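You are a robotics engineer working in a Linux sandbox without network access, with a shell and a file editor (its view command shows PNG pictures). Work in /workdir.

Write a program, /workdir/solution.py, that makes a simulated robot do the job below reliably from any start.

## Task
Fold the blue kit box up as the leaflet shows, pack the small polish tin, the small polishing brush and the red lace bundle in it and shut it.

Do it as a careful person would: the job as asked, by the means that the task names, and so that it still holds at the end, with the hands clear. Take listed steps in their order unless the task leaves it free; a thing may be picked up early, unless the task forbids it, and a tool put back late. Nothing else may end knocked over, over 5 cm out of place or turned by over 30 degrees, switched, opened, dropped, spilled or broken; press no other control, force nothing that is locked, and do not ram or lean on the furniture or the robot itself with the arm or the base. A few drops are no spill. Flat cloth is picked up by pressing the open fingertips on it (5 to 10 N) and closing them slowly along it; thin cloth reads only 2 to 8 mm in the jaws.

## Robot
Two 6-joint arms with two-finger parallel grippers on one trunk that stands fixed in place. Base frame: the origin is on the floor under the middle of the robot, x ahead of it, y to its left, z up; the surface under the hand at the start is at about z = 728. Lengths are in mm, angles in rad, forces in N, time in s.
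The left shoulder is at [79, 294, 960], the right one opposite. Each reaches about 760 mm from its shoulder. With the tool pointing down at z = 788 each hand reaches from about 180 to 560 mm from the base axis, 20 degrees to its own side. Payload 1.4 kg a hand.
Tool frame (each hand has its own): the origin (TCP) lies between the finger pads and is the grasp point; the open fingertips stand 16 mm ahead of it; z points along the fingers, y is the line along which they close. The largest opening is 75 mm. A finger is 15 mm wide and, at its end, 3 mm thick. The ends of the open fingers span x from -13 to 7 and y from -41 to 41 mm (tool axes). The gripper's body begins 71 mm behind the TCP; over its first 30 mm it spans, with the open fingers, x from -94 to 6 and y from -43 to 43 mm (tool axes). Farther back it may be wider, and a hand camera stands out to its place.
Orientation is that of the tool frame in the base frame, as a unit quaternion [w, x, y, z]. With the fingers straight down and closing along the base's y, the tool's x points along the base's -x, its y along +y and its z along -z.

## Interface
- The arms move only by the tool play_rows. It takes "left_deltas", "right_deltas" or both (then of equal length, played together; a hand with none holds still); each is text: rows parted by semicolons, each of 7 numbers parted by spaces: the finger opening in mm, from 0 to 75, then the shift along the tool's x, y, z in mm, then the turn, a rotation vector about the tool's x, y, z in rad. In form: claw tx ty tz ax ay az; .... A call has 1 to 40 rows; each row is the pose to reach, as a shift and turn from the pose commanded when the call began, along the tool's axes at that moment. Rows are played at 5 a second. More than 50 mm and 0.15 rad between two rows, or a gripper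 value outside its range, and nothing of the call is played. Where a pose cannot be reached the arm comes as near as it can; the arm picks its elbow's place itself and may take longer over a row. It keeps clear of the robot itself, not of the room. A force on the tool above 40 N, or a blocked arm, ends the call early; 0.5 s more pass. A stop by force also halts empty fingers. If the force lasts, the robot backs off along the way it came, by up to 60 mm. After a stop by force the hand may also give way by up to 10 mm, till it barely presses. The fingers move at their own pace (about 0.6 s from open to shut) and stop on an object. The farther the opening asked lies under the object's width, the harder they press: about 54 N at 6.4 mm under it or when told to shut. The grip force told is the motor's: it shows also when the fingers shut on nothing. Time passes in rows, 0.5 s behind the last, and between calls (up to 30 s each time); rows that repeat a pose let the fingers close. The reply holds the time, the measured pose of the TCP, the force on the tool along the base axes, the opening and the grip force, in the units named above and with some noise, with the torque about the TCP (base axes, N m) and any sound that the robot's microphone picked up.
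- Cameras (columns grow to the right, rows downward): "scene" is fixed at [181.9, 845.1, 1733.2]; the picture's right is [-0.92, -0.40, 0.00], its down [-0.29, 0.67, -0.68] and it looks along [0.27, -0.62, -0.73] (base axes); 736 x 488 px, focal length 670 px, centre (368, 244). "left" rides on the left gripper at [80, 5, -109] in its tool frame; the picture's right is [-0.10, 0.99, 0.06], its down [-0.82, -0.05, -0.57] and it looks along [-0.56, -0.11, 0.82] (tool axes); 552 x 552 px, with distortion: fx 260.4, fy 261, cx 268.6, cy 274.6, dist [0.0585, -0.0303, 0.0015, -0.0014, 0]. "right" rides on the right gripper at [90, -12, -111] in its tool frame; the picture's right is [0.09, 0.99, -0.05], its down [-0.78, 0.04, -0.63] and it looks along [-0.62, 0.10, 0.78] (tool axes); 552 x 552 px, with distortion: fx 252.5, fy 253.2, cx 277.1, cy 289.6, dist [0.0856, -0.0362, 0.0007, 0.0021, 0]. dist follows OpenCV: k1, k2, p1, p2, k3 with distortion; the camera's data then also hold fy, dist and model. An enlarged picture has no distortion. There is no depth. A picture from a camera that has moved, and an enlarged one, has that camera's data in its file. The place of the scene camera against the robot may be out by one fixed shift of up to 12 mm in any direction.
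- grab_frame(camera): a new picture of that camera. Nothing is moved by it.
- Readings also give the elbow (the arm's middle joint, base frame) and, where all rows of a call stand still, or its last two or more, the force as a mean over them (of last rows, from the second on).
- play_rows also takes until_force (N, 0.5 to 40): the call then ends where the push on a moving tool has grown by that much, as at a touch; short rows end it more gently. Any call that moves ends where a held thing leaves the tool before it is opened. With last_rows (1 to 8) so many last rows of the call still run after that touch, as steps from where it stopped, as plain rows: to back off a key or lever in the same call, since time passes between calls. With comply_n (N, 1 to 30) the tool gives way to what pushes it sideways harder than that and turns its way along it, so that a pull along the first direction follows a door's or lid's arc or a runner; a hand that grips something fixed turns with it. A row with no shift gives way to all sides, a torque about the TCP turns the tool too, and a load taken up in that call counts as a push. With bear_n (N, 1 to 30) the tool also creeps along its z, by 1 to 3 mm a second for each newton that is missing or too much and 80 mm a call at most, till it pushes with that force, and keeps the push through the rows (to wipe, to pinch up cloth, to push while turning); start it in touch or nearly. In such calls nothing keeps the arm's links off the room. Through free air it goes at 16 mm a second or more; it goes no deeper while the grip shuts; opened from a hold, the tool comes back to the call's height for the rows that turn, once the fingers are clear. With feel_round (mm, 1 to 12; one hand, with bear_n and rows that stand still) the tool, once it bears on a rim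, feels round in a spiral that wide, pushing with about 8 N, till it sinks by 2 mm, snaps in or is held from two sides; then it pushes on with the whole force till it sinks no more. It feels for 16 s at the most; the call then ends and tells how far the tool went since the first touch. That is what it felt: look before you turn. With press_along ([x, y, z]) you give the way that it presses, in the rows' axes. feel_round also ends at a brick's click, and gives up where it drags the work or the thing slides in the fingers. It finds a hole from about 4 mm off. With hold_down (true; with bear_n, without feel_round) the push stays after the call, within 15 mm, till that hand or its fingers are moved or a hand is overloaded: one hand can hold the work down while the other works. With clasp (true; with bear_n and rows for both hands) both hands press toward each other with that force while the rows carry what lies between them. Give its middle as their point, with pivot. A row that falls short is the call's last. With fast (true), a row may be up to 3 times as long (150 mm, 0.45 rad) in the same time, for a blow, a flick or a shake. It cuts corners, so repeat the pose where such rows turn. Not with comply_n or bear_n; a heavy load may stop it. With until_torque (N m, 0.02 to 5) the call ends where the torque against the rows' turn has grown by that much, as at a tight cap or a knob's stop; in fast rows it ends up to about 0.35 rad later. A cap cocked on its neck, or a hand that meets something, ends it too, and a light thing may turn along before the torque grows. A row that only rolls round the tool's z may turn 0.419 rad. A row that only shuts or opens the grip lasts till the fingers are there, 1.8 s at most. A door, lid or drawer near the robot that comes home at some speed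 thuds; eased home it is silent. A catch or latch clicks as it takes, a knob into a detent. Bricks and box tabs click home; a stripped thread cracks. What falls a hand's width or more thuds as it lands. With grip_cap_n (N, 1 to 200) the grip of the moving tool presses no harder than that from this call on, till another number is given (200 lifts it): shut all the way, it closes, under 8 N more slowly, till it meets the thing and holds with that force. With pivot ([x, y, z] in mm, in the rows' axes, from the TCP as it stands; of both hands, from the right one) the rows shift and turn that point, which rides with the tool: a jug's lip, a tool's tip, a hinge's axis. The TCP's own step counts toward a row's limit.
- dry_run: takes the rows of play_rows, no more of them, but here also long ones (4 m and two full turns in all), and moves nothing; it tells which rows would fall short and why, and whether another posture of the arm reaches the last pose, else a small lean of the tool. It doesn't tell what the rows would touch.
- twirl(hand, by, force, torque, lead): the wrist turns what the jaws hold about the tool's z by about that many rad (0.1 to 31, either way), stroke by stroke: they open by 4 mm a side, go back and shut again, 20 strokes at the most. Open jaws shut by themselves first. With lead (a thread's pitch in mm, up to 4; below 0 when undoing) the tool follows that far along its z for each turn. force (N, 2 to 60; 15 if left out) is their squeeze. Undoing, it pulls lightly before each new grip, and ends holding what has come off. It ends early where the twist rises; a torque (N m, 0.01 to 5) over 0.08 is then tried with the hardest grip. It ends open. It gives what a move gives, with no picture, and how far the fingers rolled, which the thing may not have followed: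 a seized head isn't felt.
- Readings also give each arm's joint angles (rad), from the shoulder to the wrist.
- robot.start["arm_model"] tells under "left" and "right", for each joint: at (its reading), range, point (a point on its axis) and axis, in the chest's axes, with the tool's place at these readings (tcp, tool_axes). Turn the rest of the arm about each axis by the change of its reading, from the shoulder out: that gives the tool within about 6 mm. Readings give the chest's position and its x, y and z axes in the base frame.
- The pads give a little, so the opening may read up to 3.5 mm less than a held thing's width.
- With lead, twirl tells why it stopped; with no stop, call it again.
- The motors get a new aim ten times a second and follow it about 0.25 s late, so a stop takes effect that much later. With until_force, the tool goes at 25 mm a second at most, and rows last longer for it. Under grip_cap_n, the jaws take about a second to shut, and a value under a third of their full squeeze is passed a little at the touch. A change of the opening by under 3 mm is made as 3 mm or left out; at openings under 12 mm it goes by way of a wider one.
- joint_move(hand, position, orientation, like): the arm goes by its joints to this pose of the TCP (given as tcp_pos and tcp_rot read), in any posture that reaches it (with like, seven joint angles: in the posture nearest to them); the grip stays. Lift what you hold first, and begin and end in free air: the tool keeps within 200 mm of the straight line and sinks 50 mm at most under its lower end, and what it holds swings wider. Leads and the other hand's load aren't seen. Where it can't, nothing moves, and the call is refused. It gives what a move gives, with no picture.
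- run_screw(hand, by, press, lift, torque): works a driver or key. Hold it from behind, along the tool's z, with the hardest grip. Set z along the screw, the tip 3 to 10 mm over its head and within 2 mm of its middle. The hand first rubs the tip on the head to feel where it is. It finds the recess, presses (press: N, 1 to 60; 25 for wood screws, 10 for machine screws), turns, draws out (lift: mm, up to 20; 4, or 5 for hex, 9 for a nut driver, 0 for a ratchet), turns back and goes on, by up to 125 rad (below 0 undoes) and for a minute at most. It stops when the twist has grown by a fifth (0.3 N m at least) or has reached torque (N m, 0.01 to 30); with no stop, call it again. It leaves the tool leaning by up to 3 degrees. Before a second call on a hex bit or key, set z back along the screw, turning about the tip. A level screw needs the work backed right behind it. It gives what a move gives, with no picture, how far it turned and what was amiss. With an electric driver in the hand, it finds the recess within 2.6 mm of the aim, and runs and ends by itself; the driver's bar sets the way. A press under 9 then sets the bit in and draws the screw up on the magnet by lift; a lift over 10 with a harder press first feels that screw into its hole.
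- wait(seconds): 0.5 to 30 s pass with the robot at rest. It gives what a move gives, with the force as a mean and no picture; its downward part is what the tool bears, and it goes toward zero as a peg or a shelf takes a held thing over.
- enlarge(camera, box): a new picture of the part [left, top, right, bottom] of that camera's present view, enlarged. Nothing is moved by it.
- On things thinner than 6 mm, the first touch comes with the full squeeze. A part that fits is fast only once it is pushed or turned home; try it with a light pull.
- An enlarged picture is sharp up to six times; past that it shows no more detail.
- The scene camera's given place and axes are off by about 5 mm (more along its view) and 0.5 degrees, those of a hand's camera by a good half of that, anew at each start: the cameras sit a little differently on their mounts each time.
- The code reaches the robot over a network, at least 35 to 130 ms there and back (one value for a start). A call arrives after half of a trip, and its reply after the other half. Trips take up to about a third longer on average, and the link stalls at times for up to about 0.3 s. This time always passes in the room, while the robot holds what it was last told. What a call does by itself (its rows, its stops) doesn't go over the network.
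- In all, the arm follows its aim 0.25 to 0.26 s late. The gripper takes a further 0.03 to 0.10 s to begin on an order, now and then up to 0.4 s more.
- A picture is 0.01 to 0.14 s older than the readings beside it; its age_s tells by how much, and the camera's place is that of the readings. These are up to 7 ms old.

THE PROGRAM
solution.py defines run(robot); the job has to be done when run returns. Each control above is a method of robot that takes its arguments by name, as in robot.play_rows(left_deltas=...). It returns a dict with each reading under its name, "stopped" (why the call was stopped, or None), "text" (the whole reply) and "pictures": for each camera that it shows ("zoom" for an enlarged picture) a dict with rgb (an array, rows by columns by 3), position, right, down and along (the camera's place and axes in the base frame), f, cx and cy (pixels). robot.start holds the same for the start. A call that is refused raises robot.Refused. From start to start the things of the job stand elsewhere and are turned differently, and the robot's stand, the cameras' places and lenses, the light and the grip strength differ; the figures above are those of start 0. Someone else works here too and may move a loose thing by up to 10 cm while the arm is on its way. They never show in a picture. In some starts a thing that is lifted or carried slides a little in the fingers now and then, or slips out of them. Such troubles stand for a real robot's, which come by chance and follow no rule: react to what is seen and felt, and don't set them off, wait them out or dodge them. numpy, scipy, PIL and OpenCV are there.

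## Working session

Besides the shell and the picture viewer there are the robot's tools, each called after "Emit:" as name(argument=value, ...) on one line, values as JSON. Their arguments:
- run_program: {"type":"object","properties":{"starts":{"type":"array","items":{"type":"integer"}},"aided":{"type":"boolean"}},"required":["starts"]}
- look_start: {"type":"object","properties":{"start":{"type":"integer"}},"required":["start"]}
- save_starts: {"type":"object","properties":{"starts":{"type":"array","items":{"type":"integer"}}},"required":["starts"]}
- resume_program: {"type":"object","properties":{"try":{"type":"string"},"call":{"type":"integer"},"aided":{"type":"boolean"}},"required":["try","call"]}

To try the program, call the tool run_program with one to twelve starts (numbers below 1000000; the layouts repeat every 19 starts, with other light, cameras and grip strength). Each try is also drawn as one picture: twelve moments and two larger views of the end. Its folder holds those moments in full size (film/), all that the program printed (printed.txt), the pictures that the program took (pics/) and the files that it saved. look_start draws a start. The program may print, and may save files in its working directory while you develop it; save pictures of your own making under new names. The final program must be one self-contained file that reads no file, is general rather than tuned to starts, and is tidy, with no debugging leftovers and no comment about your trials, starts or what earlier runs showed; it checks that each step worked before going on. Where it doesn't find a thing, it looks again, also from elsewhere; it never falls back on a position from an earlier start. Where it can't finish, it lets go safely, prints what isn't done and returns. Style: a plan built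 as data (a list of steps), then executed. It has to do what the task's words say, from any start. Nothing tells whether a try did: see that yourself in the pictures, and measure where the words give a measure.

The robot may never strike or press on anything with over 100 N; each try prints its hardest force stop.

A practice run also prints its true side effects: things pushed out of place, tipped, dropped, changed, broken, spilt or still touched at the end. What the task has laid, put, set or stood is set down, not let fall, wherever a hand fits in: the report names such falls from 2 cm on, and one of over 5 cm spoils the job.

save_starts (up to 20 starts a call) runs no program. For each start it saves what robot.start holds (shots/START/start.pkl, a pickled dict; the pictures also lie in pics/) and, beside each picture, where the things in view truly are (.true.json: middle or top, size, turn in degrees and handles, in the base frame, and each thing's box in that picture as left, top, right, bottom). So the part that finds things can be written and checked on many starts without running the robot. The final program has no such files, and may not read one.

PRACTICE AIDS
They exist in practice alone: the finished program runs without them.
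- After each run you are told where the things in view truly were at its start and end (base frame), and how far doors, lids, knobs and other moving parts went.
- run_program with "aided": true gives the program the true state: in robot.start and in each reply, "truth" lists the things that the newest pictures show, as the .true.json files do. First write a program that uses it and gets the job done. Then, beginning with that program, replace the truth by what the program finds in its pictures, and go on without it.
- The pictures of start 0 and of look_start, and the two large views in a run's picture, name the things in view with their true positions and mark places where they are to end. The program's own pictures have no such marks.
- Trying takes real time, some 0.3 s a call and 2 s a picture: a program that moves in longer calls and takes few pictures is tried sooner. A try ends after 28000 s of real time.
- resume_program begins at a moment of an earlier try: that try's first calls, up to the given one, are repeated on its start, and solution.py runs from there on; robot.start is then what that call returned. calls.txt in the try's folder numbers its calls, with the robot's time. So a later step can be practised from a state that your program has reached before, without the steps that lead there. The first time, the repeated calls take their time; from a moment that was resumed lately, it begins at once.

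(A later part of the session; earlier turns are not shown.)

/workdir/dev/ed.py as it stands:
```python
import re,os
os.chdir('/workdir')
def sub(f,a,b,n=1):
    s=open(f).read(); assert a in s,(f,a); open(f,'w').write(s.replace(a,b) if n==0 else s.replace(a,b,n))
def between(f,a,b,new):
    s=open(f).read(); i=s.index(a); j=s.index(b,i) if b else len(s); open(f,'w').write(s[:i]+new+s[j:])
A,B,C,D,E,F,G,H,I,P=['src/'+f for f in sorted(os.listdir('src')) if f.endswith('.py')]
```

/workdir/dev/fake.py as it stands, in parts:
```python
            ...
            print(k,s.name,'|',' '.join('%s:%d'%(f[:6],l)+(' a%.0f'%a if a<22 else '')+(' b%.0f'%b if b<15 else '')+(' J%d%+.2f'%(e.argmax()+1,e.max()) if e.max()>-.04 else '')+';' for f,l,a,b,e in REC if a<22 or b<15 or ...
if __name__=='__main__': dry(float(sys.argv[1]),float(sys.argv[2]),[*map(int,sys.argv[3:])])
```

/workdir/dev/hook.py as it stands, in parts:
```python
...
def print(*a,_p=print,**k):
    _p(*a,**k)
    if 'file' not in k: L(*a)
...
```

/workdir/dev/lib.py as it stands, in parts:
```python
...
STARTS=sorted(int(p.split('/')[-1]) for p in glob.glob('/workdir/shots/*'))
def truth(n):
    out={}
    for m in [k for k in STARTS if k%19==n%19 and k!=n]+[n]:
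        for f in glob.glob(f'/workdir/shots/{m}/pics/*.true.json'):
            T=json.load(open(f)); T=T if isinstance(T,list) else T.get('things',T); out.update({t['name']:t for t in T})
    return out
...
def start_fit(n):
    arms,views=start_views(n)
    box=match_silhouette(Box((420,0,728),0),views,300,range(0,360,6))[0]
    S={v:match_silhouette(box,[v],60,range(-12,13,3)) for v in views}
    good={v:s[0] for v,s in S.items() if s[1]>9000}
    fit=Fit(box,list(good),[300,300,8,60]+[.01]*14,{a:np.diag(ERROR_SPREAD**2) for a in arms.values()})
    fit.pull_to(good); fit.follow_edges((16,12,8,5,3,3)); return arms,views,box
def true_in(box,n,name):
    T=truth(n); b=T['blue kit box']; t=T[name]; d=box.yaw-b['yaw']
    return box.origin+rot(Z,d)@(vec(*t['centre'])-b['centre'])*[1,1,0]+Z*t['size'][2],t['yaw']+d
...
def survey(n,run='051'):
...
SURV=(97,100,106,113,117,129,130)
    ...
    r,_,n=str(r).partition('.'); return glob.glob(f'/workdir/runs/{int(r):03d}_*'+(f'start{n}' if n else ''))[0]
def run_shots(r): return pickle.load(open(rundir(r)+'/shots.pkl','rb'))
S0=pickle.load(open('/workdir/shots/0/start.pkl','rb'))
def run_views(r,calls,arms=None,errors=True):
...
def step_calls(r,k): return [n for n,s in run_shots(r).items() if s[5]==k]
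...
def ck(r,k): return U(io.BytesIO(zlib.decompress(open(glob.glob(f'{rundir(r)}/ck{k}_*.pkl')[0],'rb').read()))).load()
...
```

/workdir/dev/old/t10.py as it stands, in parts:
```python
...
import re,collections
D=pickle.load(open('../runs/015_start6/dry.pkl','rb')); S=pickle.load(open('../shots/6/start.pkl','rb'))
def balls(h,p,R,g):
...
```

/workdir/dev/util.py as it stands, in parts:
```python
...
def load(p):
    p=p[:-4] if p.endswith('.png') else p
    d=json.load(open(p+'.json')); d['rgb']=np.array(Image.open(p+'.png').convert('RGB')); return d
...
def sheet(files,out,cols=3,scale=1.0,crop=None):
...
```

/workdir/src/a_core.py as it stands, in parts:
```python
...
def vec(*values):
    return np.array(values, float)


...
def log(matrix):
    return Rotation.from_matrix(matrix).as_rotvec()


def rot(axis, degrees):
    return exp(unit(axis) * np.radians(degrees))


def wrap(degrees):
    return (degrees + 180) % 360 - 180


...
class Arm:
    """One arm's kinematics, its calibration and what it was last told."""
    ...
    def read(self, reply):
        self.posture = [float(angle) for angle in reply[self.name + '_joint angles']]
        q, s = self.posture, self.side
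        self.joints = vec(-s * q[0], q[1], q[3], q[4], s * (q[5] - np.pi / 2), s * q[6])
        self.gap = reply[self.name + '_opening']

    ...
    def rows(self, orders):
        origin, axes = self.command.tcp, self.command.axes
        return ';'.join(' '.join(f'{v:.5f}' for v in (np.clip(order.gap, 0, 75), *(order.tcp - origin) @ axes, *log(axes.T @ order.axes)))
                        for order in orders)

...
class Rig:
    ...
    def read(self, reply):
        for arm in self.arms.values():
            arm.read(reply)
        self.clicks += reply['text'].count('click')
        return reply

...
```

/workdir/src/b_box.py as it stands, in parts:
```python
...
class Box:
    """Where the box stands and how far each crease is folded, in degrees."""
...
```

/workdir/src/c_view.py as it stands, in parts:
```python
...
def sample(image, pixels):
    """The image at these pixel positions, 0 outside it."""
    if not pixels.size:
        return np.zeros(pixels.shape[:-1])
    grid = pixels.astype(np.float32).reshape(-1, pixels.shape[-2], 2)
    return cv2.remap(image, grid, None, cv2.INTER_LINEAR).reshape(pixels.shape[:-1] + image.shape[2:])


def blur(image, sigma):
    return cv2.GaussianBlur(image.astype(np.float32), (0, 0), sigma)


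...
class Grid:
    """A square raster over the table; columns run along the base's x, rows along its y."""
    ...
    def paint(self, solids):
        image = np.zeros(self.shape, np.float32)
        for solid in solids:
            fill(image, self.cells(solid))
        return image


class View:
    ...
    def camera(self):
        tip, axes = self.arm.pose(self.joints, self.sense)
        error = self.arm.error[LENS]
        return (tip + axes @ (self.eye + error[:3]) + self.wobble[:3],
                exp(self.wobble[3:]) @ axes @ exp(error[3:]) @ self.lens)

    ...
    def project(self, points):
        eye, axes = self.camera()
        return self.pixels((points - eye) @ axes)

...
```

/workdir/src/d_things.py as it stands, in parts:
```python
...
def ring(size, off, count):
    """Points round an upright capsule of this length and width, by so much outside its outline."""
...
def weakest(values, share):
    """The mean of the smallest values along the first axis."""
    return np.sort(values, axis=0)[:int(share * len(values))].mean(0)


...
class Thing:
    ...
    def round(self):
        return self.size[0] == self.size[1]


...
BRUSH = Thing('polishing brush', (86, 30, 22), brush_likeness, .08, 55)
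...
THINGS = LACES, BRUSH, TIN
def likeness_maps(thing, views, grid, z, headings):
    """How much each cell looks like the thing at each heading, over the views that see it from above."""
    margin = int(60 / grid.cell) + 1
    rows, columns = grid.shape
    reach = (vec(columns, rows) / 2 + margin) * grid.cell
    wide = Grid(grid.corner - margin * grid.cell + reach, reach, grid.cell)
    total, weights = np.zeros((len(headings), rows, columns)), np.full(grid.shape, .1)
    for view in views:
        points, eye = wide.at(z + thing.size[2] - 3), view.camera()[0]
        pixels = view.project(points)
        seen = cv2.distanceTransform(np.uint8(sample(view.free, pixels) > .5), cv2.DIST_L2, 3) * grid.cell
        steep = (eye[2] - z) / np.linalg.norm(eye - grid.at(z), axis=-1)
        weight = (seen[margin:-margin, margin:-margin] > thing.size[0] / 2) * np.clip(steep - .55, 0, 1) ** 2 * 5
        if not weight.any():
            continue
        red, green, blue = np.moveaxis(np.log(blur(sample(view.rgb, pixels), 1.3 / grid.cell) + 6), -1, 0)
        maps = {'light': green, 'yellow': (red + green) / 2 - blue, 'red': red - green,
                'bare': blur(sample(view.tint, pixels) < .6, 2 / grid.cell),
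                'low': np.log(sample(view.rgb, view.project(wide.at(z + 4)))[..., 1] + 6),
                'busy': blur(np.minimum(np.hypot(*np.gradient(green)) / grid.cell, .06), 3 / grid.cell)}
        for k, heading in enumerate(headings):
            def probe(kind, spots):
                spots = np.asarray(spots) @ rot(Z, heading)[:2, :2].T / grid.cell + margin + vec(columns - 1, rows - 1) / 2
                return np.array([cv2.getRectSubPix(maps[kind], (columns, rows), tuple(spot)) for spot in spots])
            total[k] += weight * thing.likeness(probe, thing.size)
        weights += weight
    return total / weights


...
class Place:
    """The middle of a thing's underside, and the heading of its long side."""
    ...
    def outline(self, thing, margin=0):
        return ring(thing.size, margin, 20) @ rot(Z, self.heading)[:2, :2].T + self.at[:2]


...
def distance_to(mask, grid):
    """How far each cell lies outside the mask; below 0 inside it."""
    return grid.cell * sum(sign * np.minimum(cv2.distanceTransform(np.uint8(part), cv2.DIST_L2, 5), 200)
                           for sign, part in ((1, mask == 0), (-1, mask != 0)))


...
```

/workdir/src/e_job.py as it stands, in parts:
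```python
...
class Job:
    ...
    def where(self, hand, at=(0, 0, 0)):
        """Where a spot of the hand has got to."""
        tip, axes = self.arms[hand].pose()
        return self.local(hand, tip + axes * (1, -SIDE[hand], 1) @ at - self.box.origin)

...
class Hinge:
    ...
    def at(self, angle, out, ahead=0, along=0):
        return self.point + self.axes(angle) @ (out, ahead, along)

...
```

View /workdir/pics/s.png

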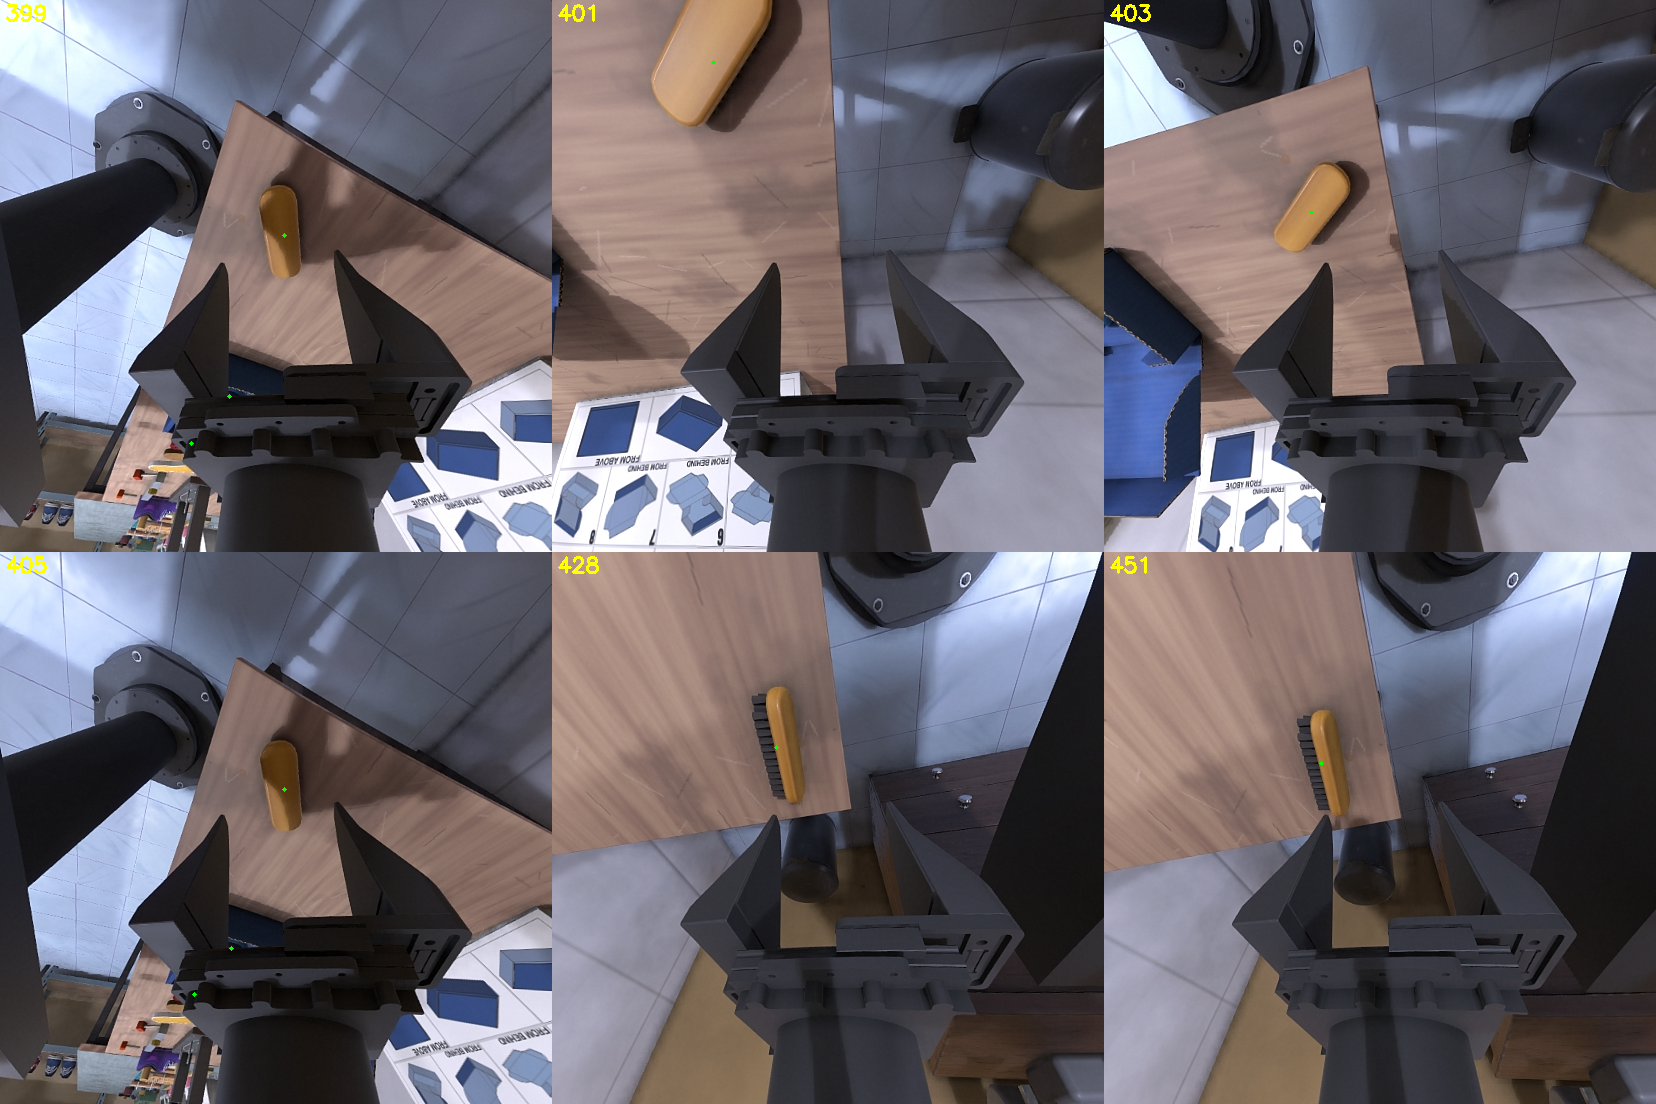

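```bash
cd /workdir/dev; ls ../runs | awk -F_ '{print $1}' | sort -u | tail -22 | tr '\n' ' '; echo; ls -d ../runs/*/shots.pkl | sed 's/..\/runs\///; s/\/shots.pkl//' | tr '\n' ' '; ls ../shots | tr '\n' ' '; cat t17.py | head -30
```

```text
045 046 047 048 051 052 053 054 055 056 057 058 059 060 061 062 063 064 065 066 067 068 
052_start9 053_start9 054_start12 054_start9 055_start12 056_start12 058_start12 059_start12 060_start12 061_start12 062_start16 062_start18 062_start3 062_start5 063_start0 063_start16 063_start18 063_start2 063_start3 063_start4 065_start4 066_start4 067_start18 068_start19 068_start20 068_start22 068_start26 068_start27 068_start35 0 1 10 100 101 102 103 104 105 106 107 108 109 11 110 111 112 113 114 115 116 117 118 119 12 120 121 122 123 124 125 126 127 128 129 13 130 131 132 14 15 16 17 18 2 3 4 5 6 7 8 9 95 96 97 98 99 """own likeness of things inside the box"""
exec(open('/workdir/dev/lib.py').read())
for r in sys.argv[1:]:
    S=run_shots(r); looks=pickle.load(open(rundir(r)+'/looks.pkl','rb')); K=max(s[5] for s in S.values())
    for k in range(K-4,K):
        calls=step_calls(r,k)[-4:]; arms,views=run_views(r,calls); box=ck(r,k+1).box; box=refit_box(box,views)
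        grid=Grid(box.origin,90,3); allowed=grid.paint([box.spread(symmetric([(80,-45),(80,50)]))]); s=''
        for t in THINGS:
            for tt in t,replace(t,likeness=packed_likeness):
                H=np.arange(0,180,180 if t.round else 10); m=likeness_maps(tt,views,grid,box.origin[2]+3,H)*allowed; i,*c=np.unravel_index(m.argmax(),m.shape)
                s+=' %.2f(%d,%d)'%(m.max(),*((grid.xy[tuple(c)]-box.origin[:2])@box.axes[:2,:2]))
            s+=' |'
        print(r,k,s)
```

```bash
cd /workdir/dev; cat > t19.py <<'EOF'
"""build a dataset of single views that show the things: pickles list of (tag, view, z, {thing: (xy, heading)})"""
exec(open('/workdir/dev/lib.py').read())
import copy,os
TN={'polish tin':'small polish tin','polishing brush':'small polishing brush','lace bundle':'red lace bundle'}
out=[]
def slim(v):
    eye,axes=v.camera(); return dict(eye=eye,axes=axes,focal=v.focal,centre=v.centre,dist=v.distortion,rgb=np.uint8(np.rint(v.rgb)),free=np.uint8(v.free),tint=v.tint.astype(np.float16))
for n in STARTS:
    try: arms,views,box=start_fit(n)
    except Exception as e: print(n,'no fit'); continue
    T=truth(n); b=T['blue kit box']
    if abs(wrap(box.yaw-b['yaw']))>8 or np.linalg.norm((box.origin-b['centre'])[:2])>45: print(n,'bad fit'); continue
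    P={}
    for th in THINGS:
        if TN[th.name] in T: at,h=true_in(box,n,TN[th.name]); P[th.name]=(at[:2],h,T[TN[th.name]]['size'])
    for v in views: out.append((f's{n}{v.arm.name[0]}',slim(v),box.origin[2],P,(box.origin,box.yaw,box.angles),-1))
for n in SURV:
    arms,views,box=survey(n); T=truth(n); P={}
    for th in THINGS:
        if TN[th.name] in T: at,h=true_in(box,n,TN[th.name]); P[th.name]=(at[:2],h,T[TN[th.name]]['size'])
    for k,v in enumerate(views): out.append((f'51.{n}:{k}',slim(v),box.origin[2],P,(box.origin,box.yaw,box.angles),0))
for r in '54.9 61.12 62.16 62.18 62.3 62.5 63.0 63.2 63.4 67.18 68.19 68.20 68.22 68.26 68.27 68.35'.split():
    S=run_shots(r); K=max(s[5] for s in S.values())
    j1=ck(r,1)
    for k in range(0,K+1):
        calls=step_calls(r,k)
        if k==0:
            arms={h:Arm(h,S0) for h in HANDS}
            for h in HANDS: arms[h].error=j1.arms[h].error
        else:
            calls=[c for c in calls if c+1 not in S and c-1 not in S]; arms=None
        for c in calls:
            _,(v,)=run_views(r,[c],arms,errors=k>0); box=j1.box if k==0 else v.box; T=S[calls[-1]][3] if k==0 else v.T; b=T['blue kit box']; P={}
            d=wrap(j1.box.yaw-S[step_calls(r,0)[-1]][3]['blue kit box']['yaw'])
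            for th in THINGS:
                t=T.get(TN[th.name])
                if t: P[th.name]=((box.origin+rot(Z,d)@(vec(*t['centre'])-b['centre']))[:2],t['yaw']+d,t['size'])
            out.append((f'{r}:{c}',slim(v),box.origin[2],P,(box.origin,box.yaw,box.angles),k))
pickle.dump(out,open('/workdir/dev/things.pkl','wb')); print(len(out))
EOF
time python3 t19.py; ls -la things.pkl
```

```text
11 bad fit
99 bad fit
106 bad fitTraceback (most recent call last):
  File "/workdir/dev/t19.py", line 24, in <module>
    j1=ck(r,1)
  File "<string>", line 63, in ck
IndexError: list index out of range

real	0m39.483s
user	1m5.375s
sys	0m0.396s
ls: cannot access 'things.pkl': No such file or directory
```

```bash
cd /workdir/dev; ls ../runs/*/ck1_* | cut -d/ -f3 | tr '\n' ' '; sed -i "s/for r in '54.9 61.12/for r in '54.9 54.12/" t19.py; sed -i 's/ 67.18 / /' t19.py; time python3 t19.py; ls -la things.pkl
```

```text
052_start9 054_start12 054_start9 062_start16 062_start18 062_start3 062_start5 063_start0 063_start16 063_start18 063_start2 063_start3 063_start4 068_start19 068_start20 068_start22 068_start26 068_start27 068_start35 11 bad fit
99 bad fit
106 bad fit
415
-rw-r--r-- 1 agent agent 759095745 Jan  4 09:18 things.pkl
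real	0m59.052s
user	1m22.363s
sys	0m2.269s
```

```bash
cd /workdir/dev; cat > ds.py <<'EOF'
exec(open('/workdir/dev/lib.py').read())
class SV(View):
    def __init__(s,d):
        s.d=d; s.focal,s.centre,s.distortion=d['focal'],d['centre'],d['dist']
    rgb=property(lambda s:s.d['rgb'].astype(np.float32)); free=property(lambda s:s.d['free'].astype(np.float32)); tint=property(lambda s:s.d['tint'].astype(np.float32))
    def camera(s): return s.d['eye'],s.d['axes']
DS=[(t,SV(d),z,P,Box(*b),k) for t,d,z,P,b,k in pickle.load(open('/workdir/dev/things.pkl','rb'))]
def shows(th,v,z,P,steep=.7):
    if th.name not in P: return False
    xy,h,size=P[th.name]; o=Place(vec(*xy,z),h).outline(th,4); eye=v.camera()[0]
    return (sample(v.free,v.project(np.c_[o,np.full(len(o),z+th.size[2])]))>.5).all() and (eye[2]-z)/np.linalg.norm(eye-vec(*xy,z))>steep
def crop(th,v,z,P,R=(62,40),cell=1):
    xy,h,size=P[th.name]; g=Grid((0,0),vec(*R),cell); pts=g.at(0)@rot(Z,h).T+vec(*xy,z+th.size[2]-3); return np.uint8(sample(v.rgb,v.project(pts)))
EOF
cat > t20.py <<'EOF'
exec(open('/workdir/dev/ds.py').read())
ims=[];seen={}
for t,v,z,P,b,k in DS:
    if shows(BRUSH,v,z,P):
        key=t.split(':')[0]; seen[key]=seen.get(key,0)+1
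        if seen[key]<=3 or k>0:
            im=np.ascontiguousarray(crop(BRUSH,v,z,P)); cv2.putText(im,t,(1,9),0,.33,(255,255,255),1); ims.append(im)
print(len(ims),sum(seen.values())); print({tuple(P[BRUSH.name][2]) for t,v,z,P,b,k in DS if BRUSH.name in P}); sheet(ims,'/workdir/pics/s.png',12,1.1)
EOF
python3 t20.py
```

```text
113 121
{(86.0, 30.0, 22.0)}
```

View /workdir/pics/s.png

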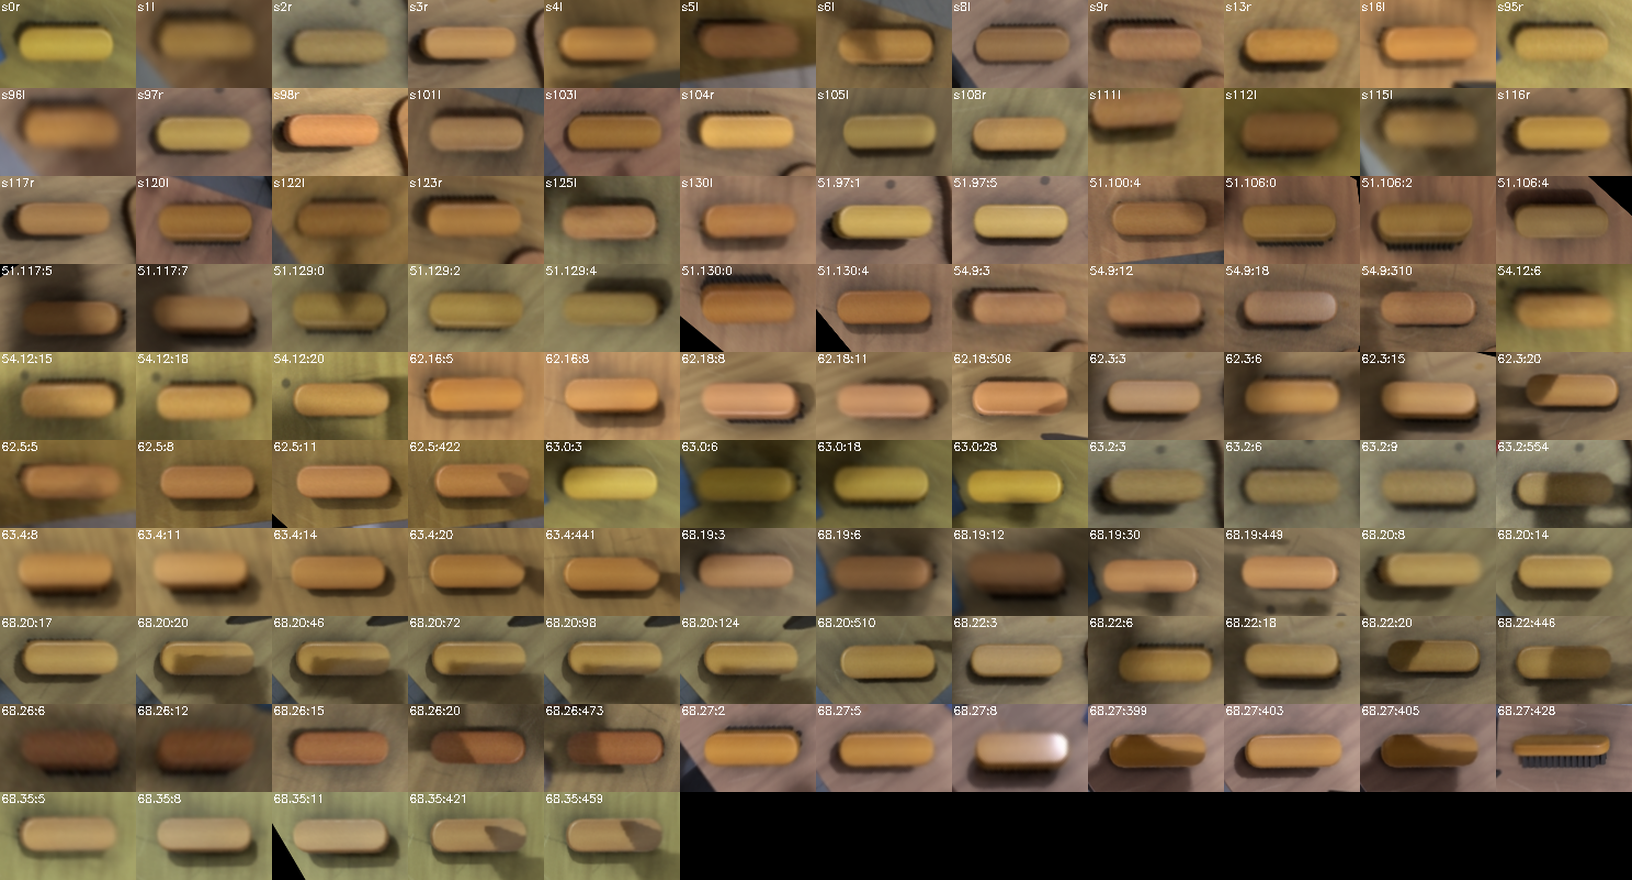

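```bash
cd /workdir/dev; cat >> ds.py <<'EOF'
def evaluate(th,base,lm=None,R=120,verbose=8,sel=None):
    """true score vs best false score in single views"""
    lm=lm or likeness_maps; rows=[]
    for t,v,z,P,b,k in DS:
        if not shows(base,v,z,P,.75) or t in('s111l',) or t.startswith('68.27') and k>21 and int(t.split(':')[1])>420 or sel and not sel(t,k): continue
        xy,h,_=P[base.name]; grid=Grid(xy+(1.1,-1.3),R,3); H=np.arange(0,180,180 if th.round else 10)
        others=[Place(vec(*P[o.name][0],z),P[o.name][1]).outline(o) for o in THINGS if o is not base and o.name in P]
        m=lm(th,[v],grid,z,H)*(distance_to(grid.paint(others),grid)>5); d=np.linalg.norm(grid.xy-xy,axis=-1); top=m.max(0)
        near=np.where(d<12,top,-9); far=np.where(d>=15,top,-9); c=np.unravel_index(near.argmax(),d.shape); f=np.unravel_index(far.argmax(),d.shape)
        far2=np.where(d>=45,top,-9)
        rows.append((near.max()-far.max(),t,near.max(),far.max(),far2.max(),grid.xy[c]-xy,grid.xy[f]-xy))
    rows.sort(key=lambda r:r[0]); A=np.array([r[2:5] for r in rows])
    print(len(rows),'wrong',sum(r[0]<0 for r in rows),'true pct',np.percentile(A[:,0],(0,5,20,50)).round(2).tolist(),'false(>45) pct',np.percentile(A[:,2],(50,80,95,100)).round(2).tolist())
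    for r in rows[:verbose]: print('   %-10s true %.2f false %.2f %.2f'%r[1:5],r[5],r[6])
    return rows
EOF
cat > t21.py <<'EOF'
exec(open('/workdir/dev/ds.py').read())
t0=time.time(); evaluate(BRUSH,BRUSH); print(time.time()-t0)
def make(off=4,wl=1,wr=3,wy=1.5,cap=.4,share=.6,pen=1):
    def f(probe,size):
        inner,outer=([w*probe(k,ring(size,o,24)) for k,w in (('light',wl),('red',wr),('yellow',wy))] for o in (-off,off))
        step=np.subtract(inner,outer); tone=step[1:].mean(1,keepdims=True); tone/=np.linalg.norm(tone,axis=0)+1e-6
        e=np.minimum(np.abs(step[0]),cap*.6)+np.minimum((step[1:]*tone).sum(0),cap)
        inn=np.array(inner[1:]); spread=np.abs(inn-inn.mean(1,keepdims=True)).sum(0).mean(0)
        return weakest(e,share)-pen*spread
    return replace(BRUSH,likeness=f)
for kw in dict(),dict(pen=.5),dict(pen=0): print(kw); evaluate(make(**kw),BRUSH)
EOF
python3 t21.py
```

```text
108 wrong 11 true pct [0.0, 0.01, 0.15, 0.26] false(>45) pct [0.06, 0.09, 0.11, 0.16]
   s4l        true 0.00 false 0.08 0.08 [ -4.9 -10.3] [-100.9  103.7]
   51.129:4   true 0.00 false 0.07 0.07 [ -1.9 -10.3] [-112.9   70.7]
   54.12:18   true 0.00 false 0.06 0.06 [-10.9  -4.3] [-118.9  115.7]
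   s16l       true 0.00 false 0.06 0.06 [ -4.9 -10.3] [-70.9 103.7]
   68.27:8    true 0.10 false 0.16 0.16 [ 4.1 -1.3] [-19.9  61.7]
   68.20:20   true 0.00 false 0.04 0.04 [ -4.9 -10.3] [52.1 28.7]
   68.20:72   true 0.00 false 0.04 0.04 [ -4.9 -10.3] [  94.1 -121.3]
   68.27:405  true 0.05 false 0.08 0.08 [1.1 4.7] [-55.9  22.7]
3.88500714302063
{}
108 wrong 9 true pct [-0.11, 0.01, 0.18, 0.32] false(>45) pct [0.07, 0.11, 0.14, 0.27]
   68.27:8    true -0.11 false 0.27 0.27 [ 4.1 10.7] [88.1 97.7]
   s4l        true 0.00 false 0.09 0.09 [ -4.9 -10.3] [-109.9 -115.3]
   68.27:11   true 0.00 false 0.08 0.08 [ 4.1 -1.3] [118.1  94.7]
   s16l       true 0.00 false 0.07 0.07 [ -4.9 -10.3] [ 73.1 -49.3]
   51.129:4   true 0.00 false 0.05 0.05 [ -1.9 -10.3] [-61.9 -97.3]
   54.12:18   true 0.00 false 0.05 0.05 [-10.9  -4.3] [-19.9 -67.3]
   68.20:20   true 0.03 false 0.05 0.05 [1.1 4.7] [-82.9 -43.3]
   63.4:11    true 0.02 false 0.04 0.04 [-1.9 -1.3] [-97.9  91.7]
{'pen': 0.5}
108 wrong 7 true pct [0.0, 0.11, 0.24, 0.37] false(>45) pct [0.1, 0.15, 0.18, 0.28]
   68.27:8    true 0.05 false 0.28 0.28 [4.1 7.7] [88.1 97.7]
   s4l        true 0.00 false 0.11 0.11 [ -4.9 -10.3] [-112.9 -118.3]
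   s16l       true 0.00 false 0.08 0.08 [ -4.9 -10.3] [-76.9  79.7]
   54.12:18   true 0.00 false 0.06 0.06 [-10.9  -4.3] [70.1 58.7]
   51.129:4   true 0.03 false 0.09 0.09 [-7.9  1.7] [ 76.1 106.7]
   68.27:11   true 0.13 false 0.17 0.17 [4.1 1.7] [118.1  91.7]
   63.4:11    true 0.09 false 0.10 0.05 [-1.9 -1.3] [ 7.1 19.7]
   51.129:6   true 0.18 false 0.16 0.16 [ 1.1 -1.3] [  82.1 -109.3]
{'pen': 0}
108 wrong 7 true pct [0.0, 0.21, 0.29, 0.42] false(>45) pct [0.17, 0.23, 0.26, 0.3]
   s4l        true 0.00 false 0.15 0.15 [ -4.9 -10.3] [-112.9 -121.3]
   s16l       true 0.00 false 0.12 0.12 [ -4.9 -10.3] [-70.9  85.7]
   51.129:4   true 0.15 false 0.20 0.20 [-7.9  1.7] [ 85.1 100.7]
   68.27:8    true 0.27 false 0.30 0.30 [4.1 1.7] [76.1 94.7]
   54.12:18   true 0.10 false 0.12 0.10 [ 1.1 -7.3] [-28.9  -1.3]
   63.4:11    true 0.19 false 0.21 0.07 [-1.9  1.7] [ 7.1 19.7]
   68.20:20   true 0.23 false 0.23 0.22 [7.1 1.7] [-10.9  22.7]
   68.27:11   true 0.31 false 0.30 0.28 [4.1 1.7] [16.1 16.7]
```

```bash
cd /workdir/dev; cat > t21.py <<'EOF'
exec(open('/workdir/dev/ds.py').read())
_shows=shows
def shows(th,v,z,P,steep):
    if not _shows(th,v,z,P,steep): return False
    o=P[th.name][0]+ring((th.size[0],)*2,5,24); return (sample(v.free,v.project(np.c_[o,np.full(len(o),z+th.size[2]-3)]))>.5).all()
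def make(i=4,o=4,wl=1,wd=1,wr=3,wy=1.5,cl=.24,cap=.4,share=.6,pen=.5,low=0,wood=0,busy=0):
    def f(probe,size):
        inner,outer=([w*probe(k,ring(size,d,24)) for k,w in (('light',1),('red',wr),('yellow',wy))] for d in (-i,o))
        if low: outer[0]=np.minimum(outer[0],probe('low',ring(size,-2,24))+low)
        step=np.subtract(inner,outer); tone=step[1:].mean(1,keepdims=True); tone/=np.linalg.norm(tone,axis=0)+1e-6
        e=np.minimum(np.maximum(wl*step[0],-wd*step[0]),cl)+np.minimum((step[1:]*tone).sum(0),cap)
        inn=np.array(inner[1:]); spread=np.abs(inn-inn.mean(1,keepdims=True)).sum(0).mean(0)
        r=weakest(e,share)-pen*spread
        if wood: r=r-wood*(1-probe('bare',ring(size,-8,10)).mean(0))
        if busy: r=r-busy*weakest(probe('busy',ring(size,-13,10)),.6)
        return r
    return replace(BRUSH,likeness=f)
if __name__=='__main__':
    evaluate(BRUSH,BRUSH,verbose=5)
    for kw in eval(sys.argv[1]): print(kw); evaluate(make(**kw),BRUSH,verbose=int(sys.argv[2]))
EOF
python3 t21.py "dict(),dict(share=.4),dict(share=.3),dict(share=.4,i=3,o=3),dict(share=.4,wd=.4),dict(share=.4,wy=.7),dict(share=.4,wr=5),dict(share=.4,low=.1),dict(share=.4,busy=2)" 3
```

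```text
80 wrong 1 true pct [0.07, 0.12, 0.18, 0.29] false(>45) pct [0.07, 0.09, 0.11, 0.16]
   68.27:8    true 0.10 false 0.16 0.16 [ 4.1 -1.3] [-19.9  61.7]
   62.5:422   true 0.08 false 0.05 0.05 [ 4.1 -1.3] [-67.9  16.7]
   68.27:11   true 0.17 false 0.13 0.13 [1.1 1.7] [43.1 61.7]
   63.4:11    true 0.12 false 0.07 0.07 [ 1.1 -1.3] [ 40.1 115.7]
   s112l      true 0.07 false 0.02 0.02 [-1.9 -4.3] [-22.9 -37.3]
{}
80 wrong 3 true pct [0.05, 0.15, 0.26, 0.38] false(>45) pct [0.1, 0.16, 0.18, 0.28]
   68.27:8    true 0.05 false 0.28 0.28 [4.1 7.7] [88.1 97.7]
   68.27:11   true 0.13 false 0.17 0.17 [4.1 1.7] [118.1  91.7]
   63.4:11    true 0.09 false 0.10 0.05 [-1.9 -1.3] [ 7.1 19.7]
{'share': 0.4}
80 wrong 2 true pct [-0.01, 0.11, 0.24, 0.35] false(>45) pct [0.05, 0.09, 0.14, 0.16]
   68.27:8    true -0.01 false 0.16 0.16 [ 4.1 -1.3] [76.1 94.7]
   63.4:11    true 0.06 false 0.09 0.04 [-1.9 -1.3] [ 7.1 19.7]
   68.27:11   true 0.09 false 0.08 0.07 [4.1 1.7] [16.1 16.7]
{'share': 0.3}
80 wrong 3 true pct [-0.02, 0.1, 0.22, 0.34] false(>45) pct [0.04, 0.07, 0.11, 0.13]
   68.27:8    true -0.02 false 0.12 0.12 [ 4.1 -1.3] [79.1 94.7]
   63.4:11    true 0.04 false 0.08 0.03 [-4.9 -4.3] [ 7.1 19.7]
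   68.27:11   true 0.07 false 0.07 0.07 [4.1 1.7] [16.1 16.7]
{'share': 0.4, 'i': 3, 'o': 3}
80 wrong 3 true pct [-0.04, 0.06, 0.18, 0.29] false(>45) pct [0.03, 0.06, 0.08, 0.11]
   68.27:8    true -0.04 false 0.09 0.08 [ 4.1 -1.3] [13.1 19.7]
   68.27:11   true 0.02 false 0.05 0.04 [ 4.1 -1.3] [16.1 16.7]
   63.4:11    true 0.01 false 0.05 0.03 [-1.9 -4.3] [ 7.1 19.7]
{'share': 0.4, 'wd': 0.4}
80 wrong 1 true pct [-0.01, 0.11, 0.24, 0.35] false(>45) pct [0.04, 0.08, 0.11, 0.16]
   68.27:8    true -0.01 false 0.16 0.16 [ 4.1 -1.3] [76.1 94.7]
   68.27:11   true 0.09 false 0.07 0.07 [4.1 1.7] [118.1  91.7]
   63.4:11    true 0.06 false 0.03 0.03 [-1.9 -1.3] [ 10.1 112.7]
{'share': 0.4, 'wy': 0.7}
80 wrong 4 true pct [0.02, 0.12, 0.21, 0.31] false(>45) pct [0.06, 0.09, 0.14, 0.16]
   68.27:8    true 0.02 false 0.16 0.16 [ 4.1 -1.3] [13.1 19.7]
   68.27:11   true 0.07 false 0.15 0.08 [4.1 1.7] [16.1 16.7]
   63.4:11    true 0.08 false 0.12 0.03 [-1.9 -1.3] [ 7.1 19.7]
{'share': 0.4, 'wr': 5}
80 wrong 3 true pct [-0.03, 0.11, 0.26, 0.36] false(>45) pct [0.06, 0.1, 0.14, 0.2]
   68.27:8    true -0.03 false 0.20 0.20 [1.1 1.7] [88.1 97.7]
   68.27:11   true 0.04 false 0.10 0.07 [4.1 1.7] [16.1 16.7]
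   63.4:11    true 0.04 false 0.06 0.04 [-1.9 -4.3] [ 7.1 19.7]
{'share': 0.4, 'low': 0.1}
80 wrong 3 true pct [0.02, 0.11, 0.24, 0.35] false(>45) pct [0.05, 0.09, 0.13, 0.16]
   68.27:8    true 0.02 false 0.16 0.16 [ 4.1 -1.3] [76.1 94.7]
   63.4:11    true 0.06 false 0.13 0.03 [-1.9 -1.3] [ 4.1 16.7]
   68.27:11   true 0.10 false 0.13 0.07 [4.1 1.7] [16.1 13.7]
{'share': 0.4, 'busy': 2}
80 wrong 1 true pct [-0.02, 0.09, 0.22, 0.34] false(>45) pct [0.04, 0.08, 0.12, 0.14]
   68.27:8    true -0.02 false 0.14 0.14 [ 4.1 -1.3] [79.1 94.7]
   63.4:11    true 0.04 false 0.03 0.03 [-1.9 -1.3] [-97.9  91.7]
   68.27:11   true 0.07 false 0.06 0.06 [4.1 1.7] [118.1  91.7]
```

```bash
cd /workdir/dev; cp -r ../src ../bak/b; python3 - <<'EOF'
exec(open('/workdir/dev/ed.py').read())
between(D,"    total, weights = np.zeros((len(headings)","    return total / weights",'''    total, weights = np.zeros((2, len(headings), rows, columns))
    for view in views:
        pixels, eye = view.project(wide.at(z + thing.size[2] - 3)), view.camera()[0]
        steep = np.clip((eye[2] - z) / np.linalg.norm(eye - grid.at(z), axis=-1) - .55, 0, 1) ** 2 * 5
        if not steep.any():
            continue
        red, green, blue = np.moveaxis(np.log(blur(sample(view.rgb, pixels), 1.3 / grid.cell) + 6), -1, 0)
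        maps = {'light': green, 'yellow': (red + green) / 2 - blue, 'red': red - green, 'free': sample(view.free, pixels),
                'bare': blur(sample(view.tint, pixels) < .6, 2 / grid.cell),
                'low': np.log(sample(view.rgb, view.project(wide.at(z + 4)))[..., 1] + 6),
                'busy': blur(np.minimum(np.hypot(*np.gradient(green)) / grid.cell, .06), 3 / grid.cell)}
        for k, heading in enumerate(headings):
            def probe(kind, spots):
                spots = np.asarray(spots) @ rot(Z, heading)[:2, :2].T / grid.cell + margin + vec(columns - 1, rows - 1) / 2
                return np.array([cv2.getRectSubPix(maps[kind], (columns, rows), tuple(spot)) for spot in spots])
            weight = steep * (probe('free', ring(thing.size, 0, 10)) > .5).all(0)
            total[k] += weight * thing.likeness(probe, thing.size)
            weights[k] += weight
''')
sub(D,"return total / weights","return total / (weights + .1)")
EOF
python3 - <<'EOF'
s=open('/workdir/dev/t21.py').read(); i=s.index('_shows=shows'); j=s.index('def make'); open('/workdir/dev/t21.py','w').write(s[:i]+s[j:])
EOF
python3 t21.py "dict(share=.4,wd=.4),dict(share=.4,wd=.4,busy=2),dict(share=.5,wd=.4,busy=2,pen=.3),dict(share=.5,wd=.4,busy=3,pen=.2,wood=.5),dict(share=.5,wd=.2,busy=3,pen=.2,wood=.5,low=.1)" 5
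```

```text
108 wrong 5 true pct [0.05, 0.09, 0.18, 0.28] false(>45) pct [0.07, 0.09, 0.11, 0.16]
   68.27:8    true 0.10 false 0.16 0.16 [ 4.1 -1.3] [-19.9  61.7]
   68.27:405  true 0.05 false 0.09 0.09 [1.1 4.7] [46.1 58.7]
   68.27:399  true 0.06 false 0.10 0.10 [1.1 4.7] [97.1 58.7]
   62.5:422   true 0.08 false 0.10 0.10 [ 4.1 -1.3] [-70.9  19.7]
   68.35:421  true 0.06 false 0.06 0.06 [ 1.1 -1.3] [-31.9 112.7]
{'share': 0.4, 'wd': 0.4}
108 wrong 1 true pct [-0.01, 0.14, 0.24, 0.34] false(>45) pct [0.04, 0.07, 0.12, 0.16]
   68.27:8    true -0.01 false 0.16 0.16 [ 4.1 -1.3] [76.1 94.7]
   68.27:11   true 0.09 false 0.07 0.07 [4.1 1.7] [118.1  91.7]
   63.4:11    true 0.06 false 0.03 0.03 [-1.9 -1.3] [ 10.1 112.7]
   54.9:3     true 0.16 false 0.12 0.02 [-1.9  4.7] [ 1.1 16.7]
   s9r        true 0.13 false 0.07 0.03 [-1.9  1.7] [-1.9 16.7]
{'share': 0.4, 'wd': 0.4, 'busy': 2}
108 wrong 1 true pct [-0.02, 0.12, 0.23, 0.33] false(>45) pct [0.03, 0.06, 0.11, 0.14]
   68.27:8    true -0.02 false 0.14 0.14 [ 4.1 -1.3] [76.1 94.7]
   68.27:11   true 0.07 false 0.05 0.05 [4.1 1.7] [118.1  91.7]
   63.4:11    true 0.04 false 0.02 0.02 [-1.9 -1.3] [ 10.1 112.7]
   54.9:3     true 0.15 false 0.10 0.01 [-1.9  4.7] [ 1.1 16.7]
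   51.129:6   true 0.14 false 0.08 0.08 [ 1.1 -1.3] [  82.1 -109.3]
{'share': 0.5, 'wd': 0.4, 'busy': 2, 'pen': 0.3}
108 wrong 1 true pct [0.07, 0.17, 0.27, 0.36] false(>45) pct [0.07, 0.11, 0.16, 0.22]
   68.27:8    true 0.07 false 0.22 0.22 [4.1 1.7] [88.1 97.7]
   68.27:11   true 0.17 false 0.15 0.15 [4.1 1.7] [118.1  91.7]
   54.9:3     true 0.19 false 0.16 0.02 [-1.9  4.7] [ 1.1 16.7]
   51.129:6   true 0.18 false 0.14 0.14 [ 1.1 -1.3] [  82.1 -109.3]
   s9r        true 0.15 false 0.10 0.03 [-1.9  4.7] [-1.9 16.7]
{'share': 0.5, 'wd': 0.4, 'busy': 3, 'pen': 0.2, 'wood': 0.5}
108 wrong 1 true pct [0.11, 0.19, 0.28, 0.36] false(>45) pct [0.05, 0.08, 0.12, 0.22]
   68.27:8    true 0.11 false 0.22 0.22 [4.1 1.7] [88.1 97.7]
   68.27:11   true 0.19 false 0.17 0.17 [4.1 1.7] [118.1  91.7]
   54.9:3     true 0.19 false 0.16 0.02 [-1.9  4.7] [ 1.1 16.7]
   s9r        true 0.15 false 0.10 0.03 [-1.9  4.7] [-1.9 16.7]
   s98r       true 0.32 false 0.26 0.04 [-4.9  7.7] [-7.9 13.7]
{'share': 0.5, 'wd': 0.2, 'busy': 3, 'pen': 0.2, 'wood': 0.5, 'low': 0.1}
108 wrong 1 true pct [0.11, 0.19, 0.28, 0.36] false(>45) pct [0.05, 0.07, 0.11, 0.22]
   68.27:8    true 0.12 false 0.22 0.22 [ 4.1 -1.3] [88.1 97.7]
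   68.27:11   true 0.20 false 0.16 0.16 [4.1 1.7] [118.1  91.7]
   54.9:3     true 0.19 false 0.14 0.03 [-1.9  4.7] [ 1.1 16.7]
   s9r        true 0.16 false 0.09 0.03 [-1.9  4.7] [-1.9 16.7]
   63.4:11    true 0.11 false 0.04 0.04 [-4.9 -1.3] [-58.9  91.7]
```

```bash
cd /workdir/dev; python3 - <<'EOF'
exec(open('/workdir/dev/ed.py').read())
sub(D,"""'bare': blur(sample(view.tint, pixels) < .6, 2 / grid.cell),""","""'tint': sample(view.tint, pixels), 'bare': blur(sample(view.tint, pixels) < .6, 2 / grid.cell),""")
EOF
cat > t22.py <<'EOF'
exec(open('/workdir/dev/ds.py').read())
def make(i=4,o=4,wd=.3,wr=3,wy=1.5,cl=.24,cap=.4,share=.5,pen=.2,wood=1,busy=3,t0=0):
    def f(probe,size):
        inner,outer=(np.array([w*probe(k,ring(size,d,24)) for k,w in (('light',1),('red',wr),('yellow',wy))]) for d in (-i,o))
        step=inner-outer; tone=step[1:].mean(1,keepdims=True); tone/=np.linalg.norm(tone,axis=0)+1e-6
        e=np.minimum(np.maximum(step[0],-wd*step[0]),cl)+np.minimum((step[1:]*tone).sum(0),cap)
        inn=inner[1:]; spread=np.abs(inn-inn.mean(1,keepdims=True)).sum(0).mean(0)
        return weakest(e,share)-pen*spread-wood*np.maximum(weakest(probe('tint',ring(size,-5,12)),.6)-t0,0)-busy*weakest(probe('busy',ring(size,-13,10)),.6)
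    return replace(BRUSH,likeness=f)
if __name__=='__main__':
    for kw in eval(sys.argv[1]): print(kw,end=' '); evaluate(make(**kw),BRUSH,verbose=int(sys.argv[2]))
EOF
python3 t22.py "dict(),dict(pen=0),dict(wd=0),dict(cl=.15),dict(cl=.4),dict(cap=.2),dict(cap=.2,cl=.15),dict(i=3),dict(o=3),dict(i=5),dict(o=5),dict(wr=2),dict(wy=1),dict(share=.35),dict(share=.65),dict(busy=5),dict(busy=0)" 0
```

```text
{} 108 wrong 0 true pct [0.11, 0.19, 0.27, 0.36] false(>45) pct [0.04, 0.05, 0.08, 0.12]
{'pen': 0} 108 wrong 0 true pct [0.15, 0.21, 0.3, 0.38] false(>45) pct [0.05, 0.08, 0.12, 0.14]
{'wd': 0} 108 wrong 0 true pct [0.1, 0.18, 0.26, 0.35] false(>45) pct [0.03, 0.05, 0.07, 0.12]
{'cl': 0.15} 108 wrong 0 true pct [0.05, 0.17, 0.23, 0.33] false(>45) pct [0.03, 0.05, 0.07, 0.11]
{'cl': 0.4} 108 wrong 0 true pct [0.15, 0.21, 0.31, 0.38] false(>45) pct [0.04, 0.06, 0.08, 0.14]
{'cap': 0.2} 108 wrong 0 true pct [0.09, 0.13, 0.19, 0.23] false(>45) pct [0.04, 0.05, 0.07, 0.1]
{'cap': 0.2, 'cl': 0.15} 108 wrong 0 true pct [0.04, 0.13, 0.18, 0.21] false(>45) pct [0.03, 0.05, 0.07, 0.1]
{'i': 3} 108 wrong 0 true pct [0.09, 0.19, 0.26, 0.34] false(>45) pct [0.03, 0.05, 0.06, 0.1]
{'o': 3} 108 wrong 0 true pct [0.05, 0.14, 0.22, 0.33] false(>45) pct [0.03, 0.04, 0.07, 0.1]
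{'i': 5} 108 wrong 0 true pct [0.1, 0.19, 0.28, 0.37] false(>45) pct [0.04, 0.06, 0.1, 0.15]
{'o': 5} 108 wrong 0 true pct [0.12, 0.22, 0.3, 0.37] false(>45) pct [0.04, 0.06, 0.09, 0.14]
{'wr': 2} 108 wrong 0 true pct [0.1, 0.16, 0.25, 0.34] false(>45) pct [0.04, 0.05, 0.08, 0.12]
{'wy': 1} 108 wrong 0 true pct [0.11, 0.17, 0.25, 0.34] false(>45) pct [0.03, 0.05, 0.07, 0.11]
{'share': 0.35} 108 wrong 0 true pct [0.07, 0.15, 0.25, 0.34] false(>45) pct [0.02, 0.03, 0.05, 0.08]
{'share': 0.65} 108 wrong 0 true pct [0.12, 0.21, 0.29, 0.38] false(>45) pct [0.06, 0.09, 0.11, 0.17]
{'busy': 5} 108 wrong 0 true pct [0.09, 0.17, 0.25, 0.34] false(>45) pct [0.03, 0.05, 0.07, 0.11]
{'busy': 0} 108 wrong 0 true pct [0.13, 0.21, 0.29, 0.38] false(>45) pct [0.05, 0.07, 0.1, 0.13]
```

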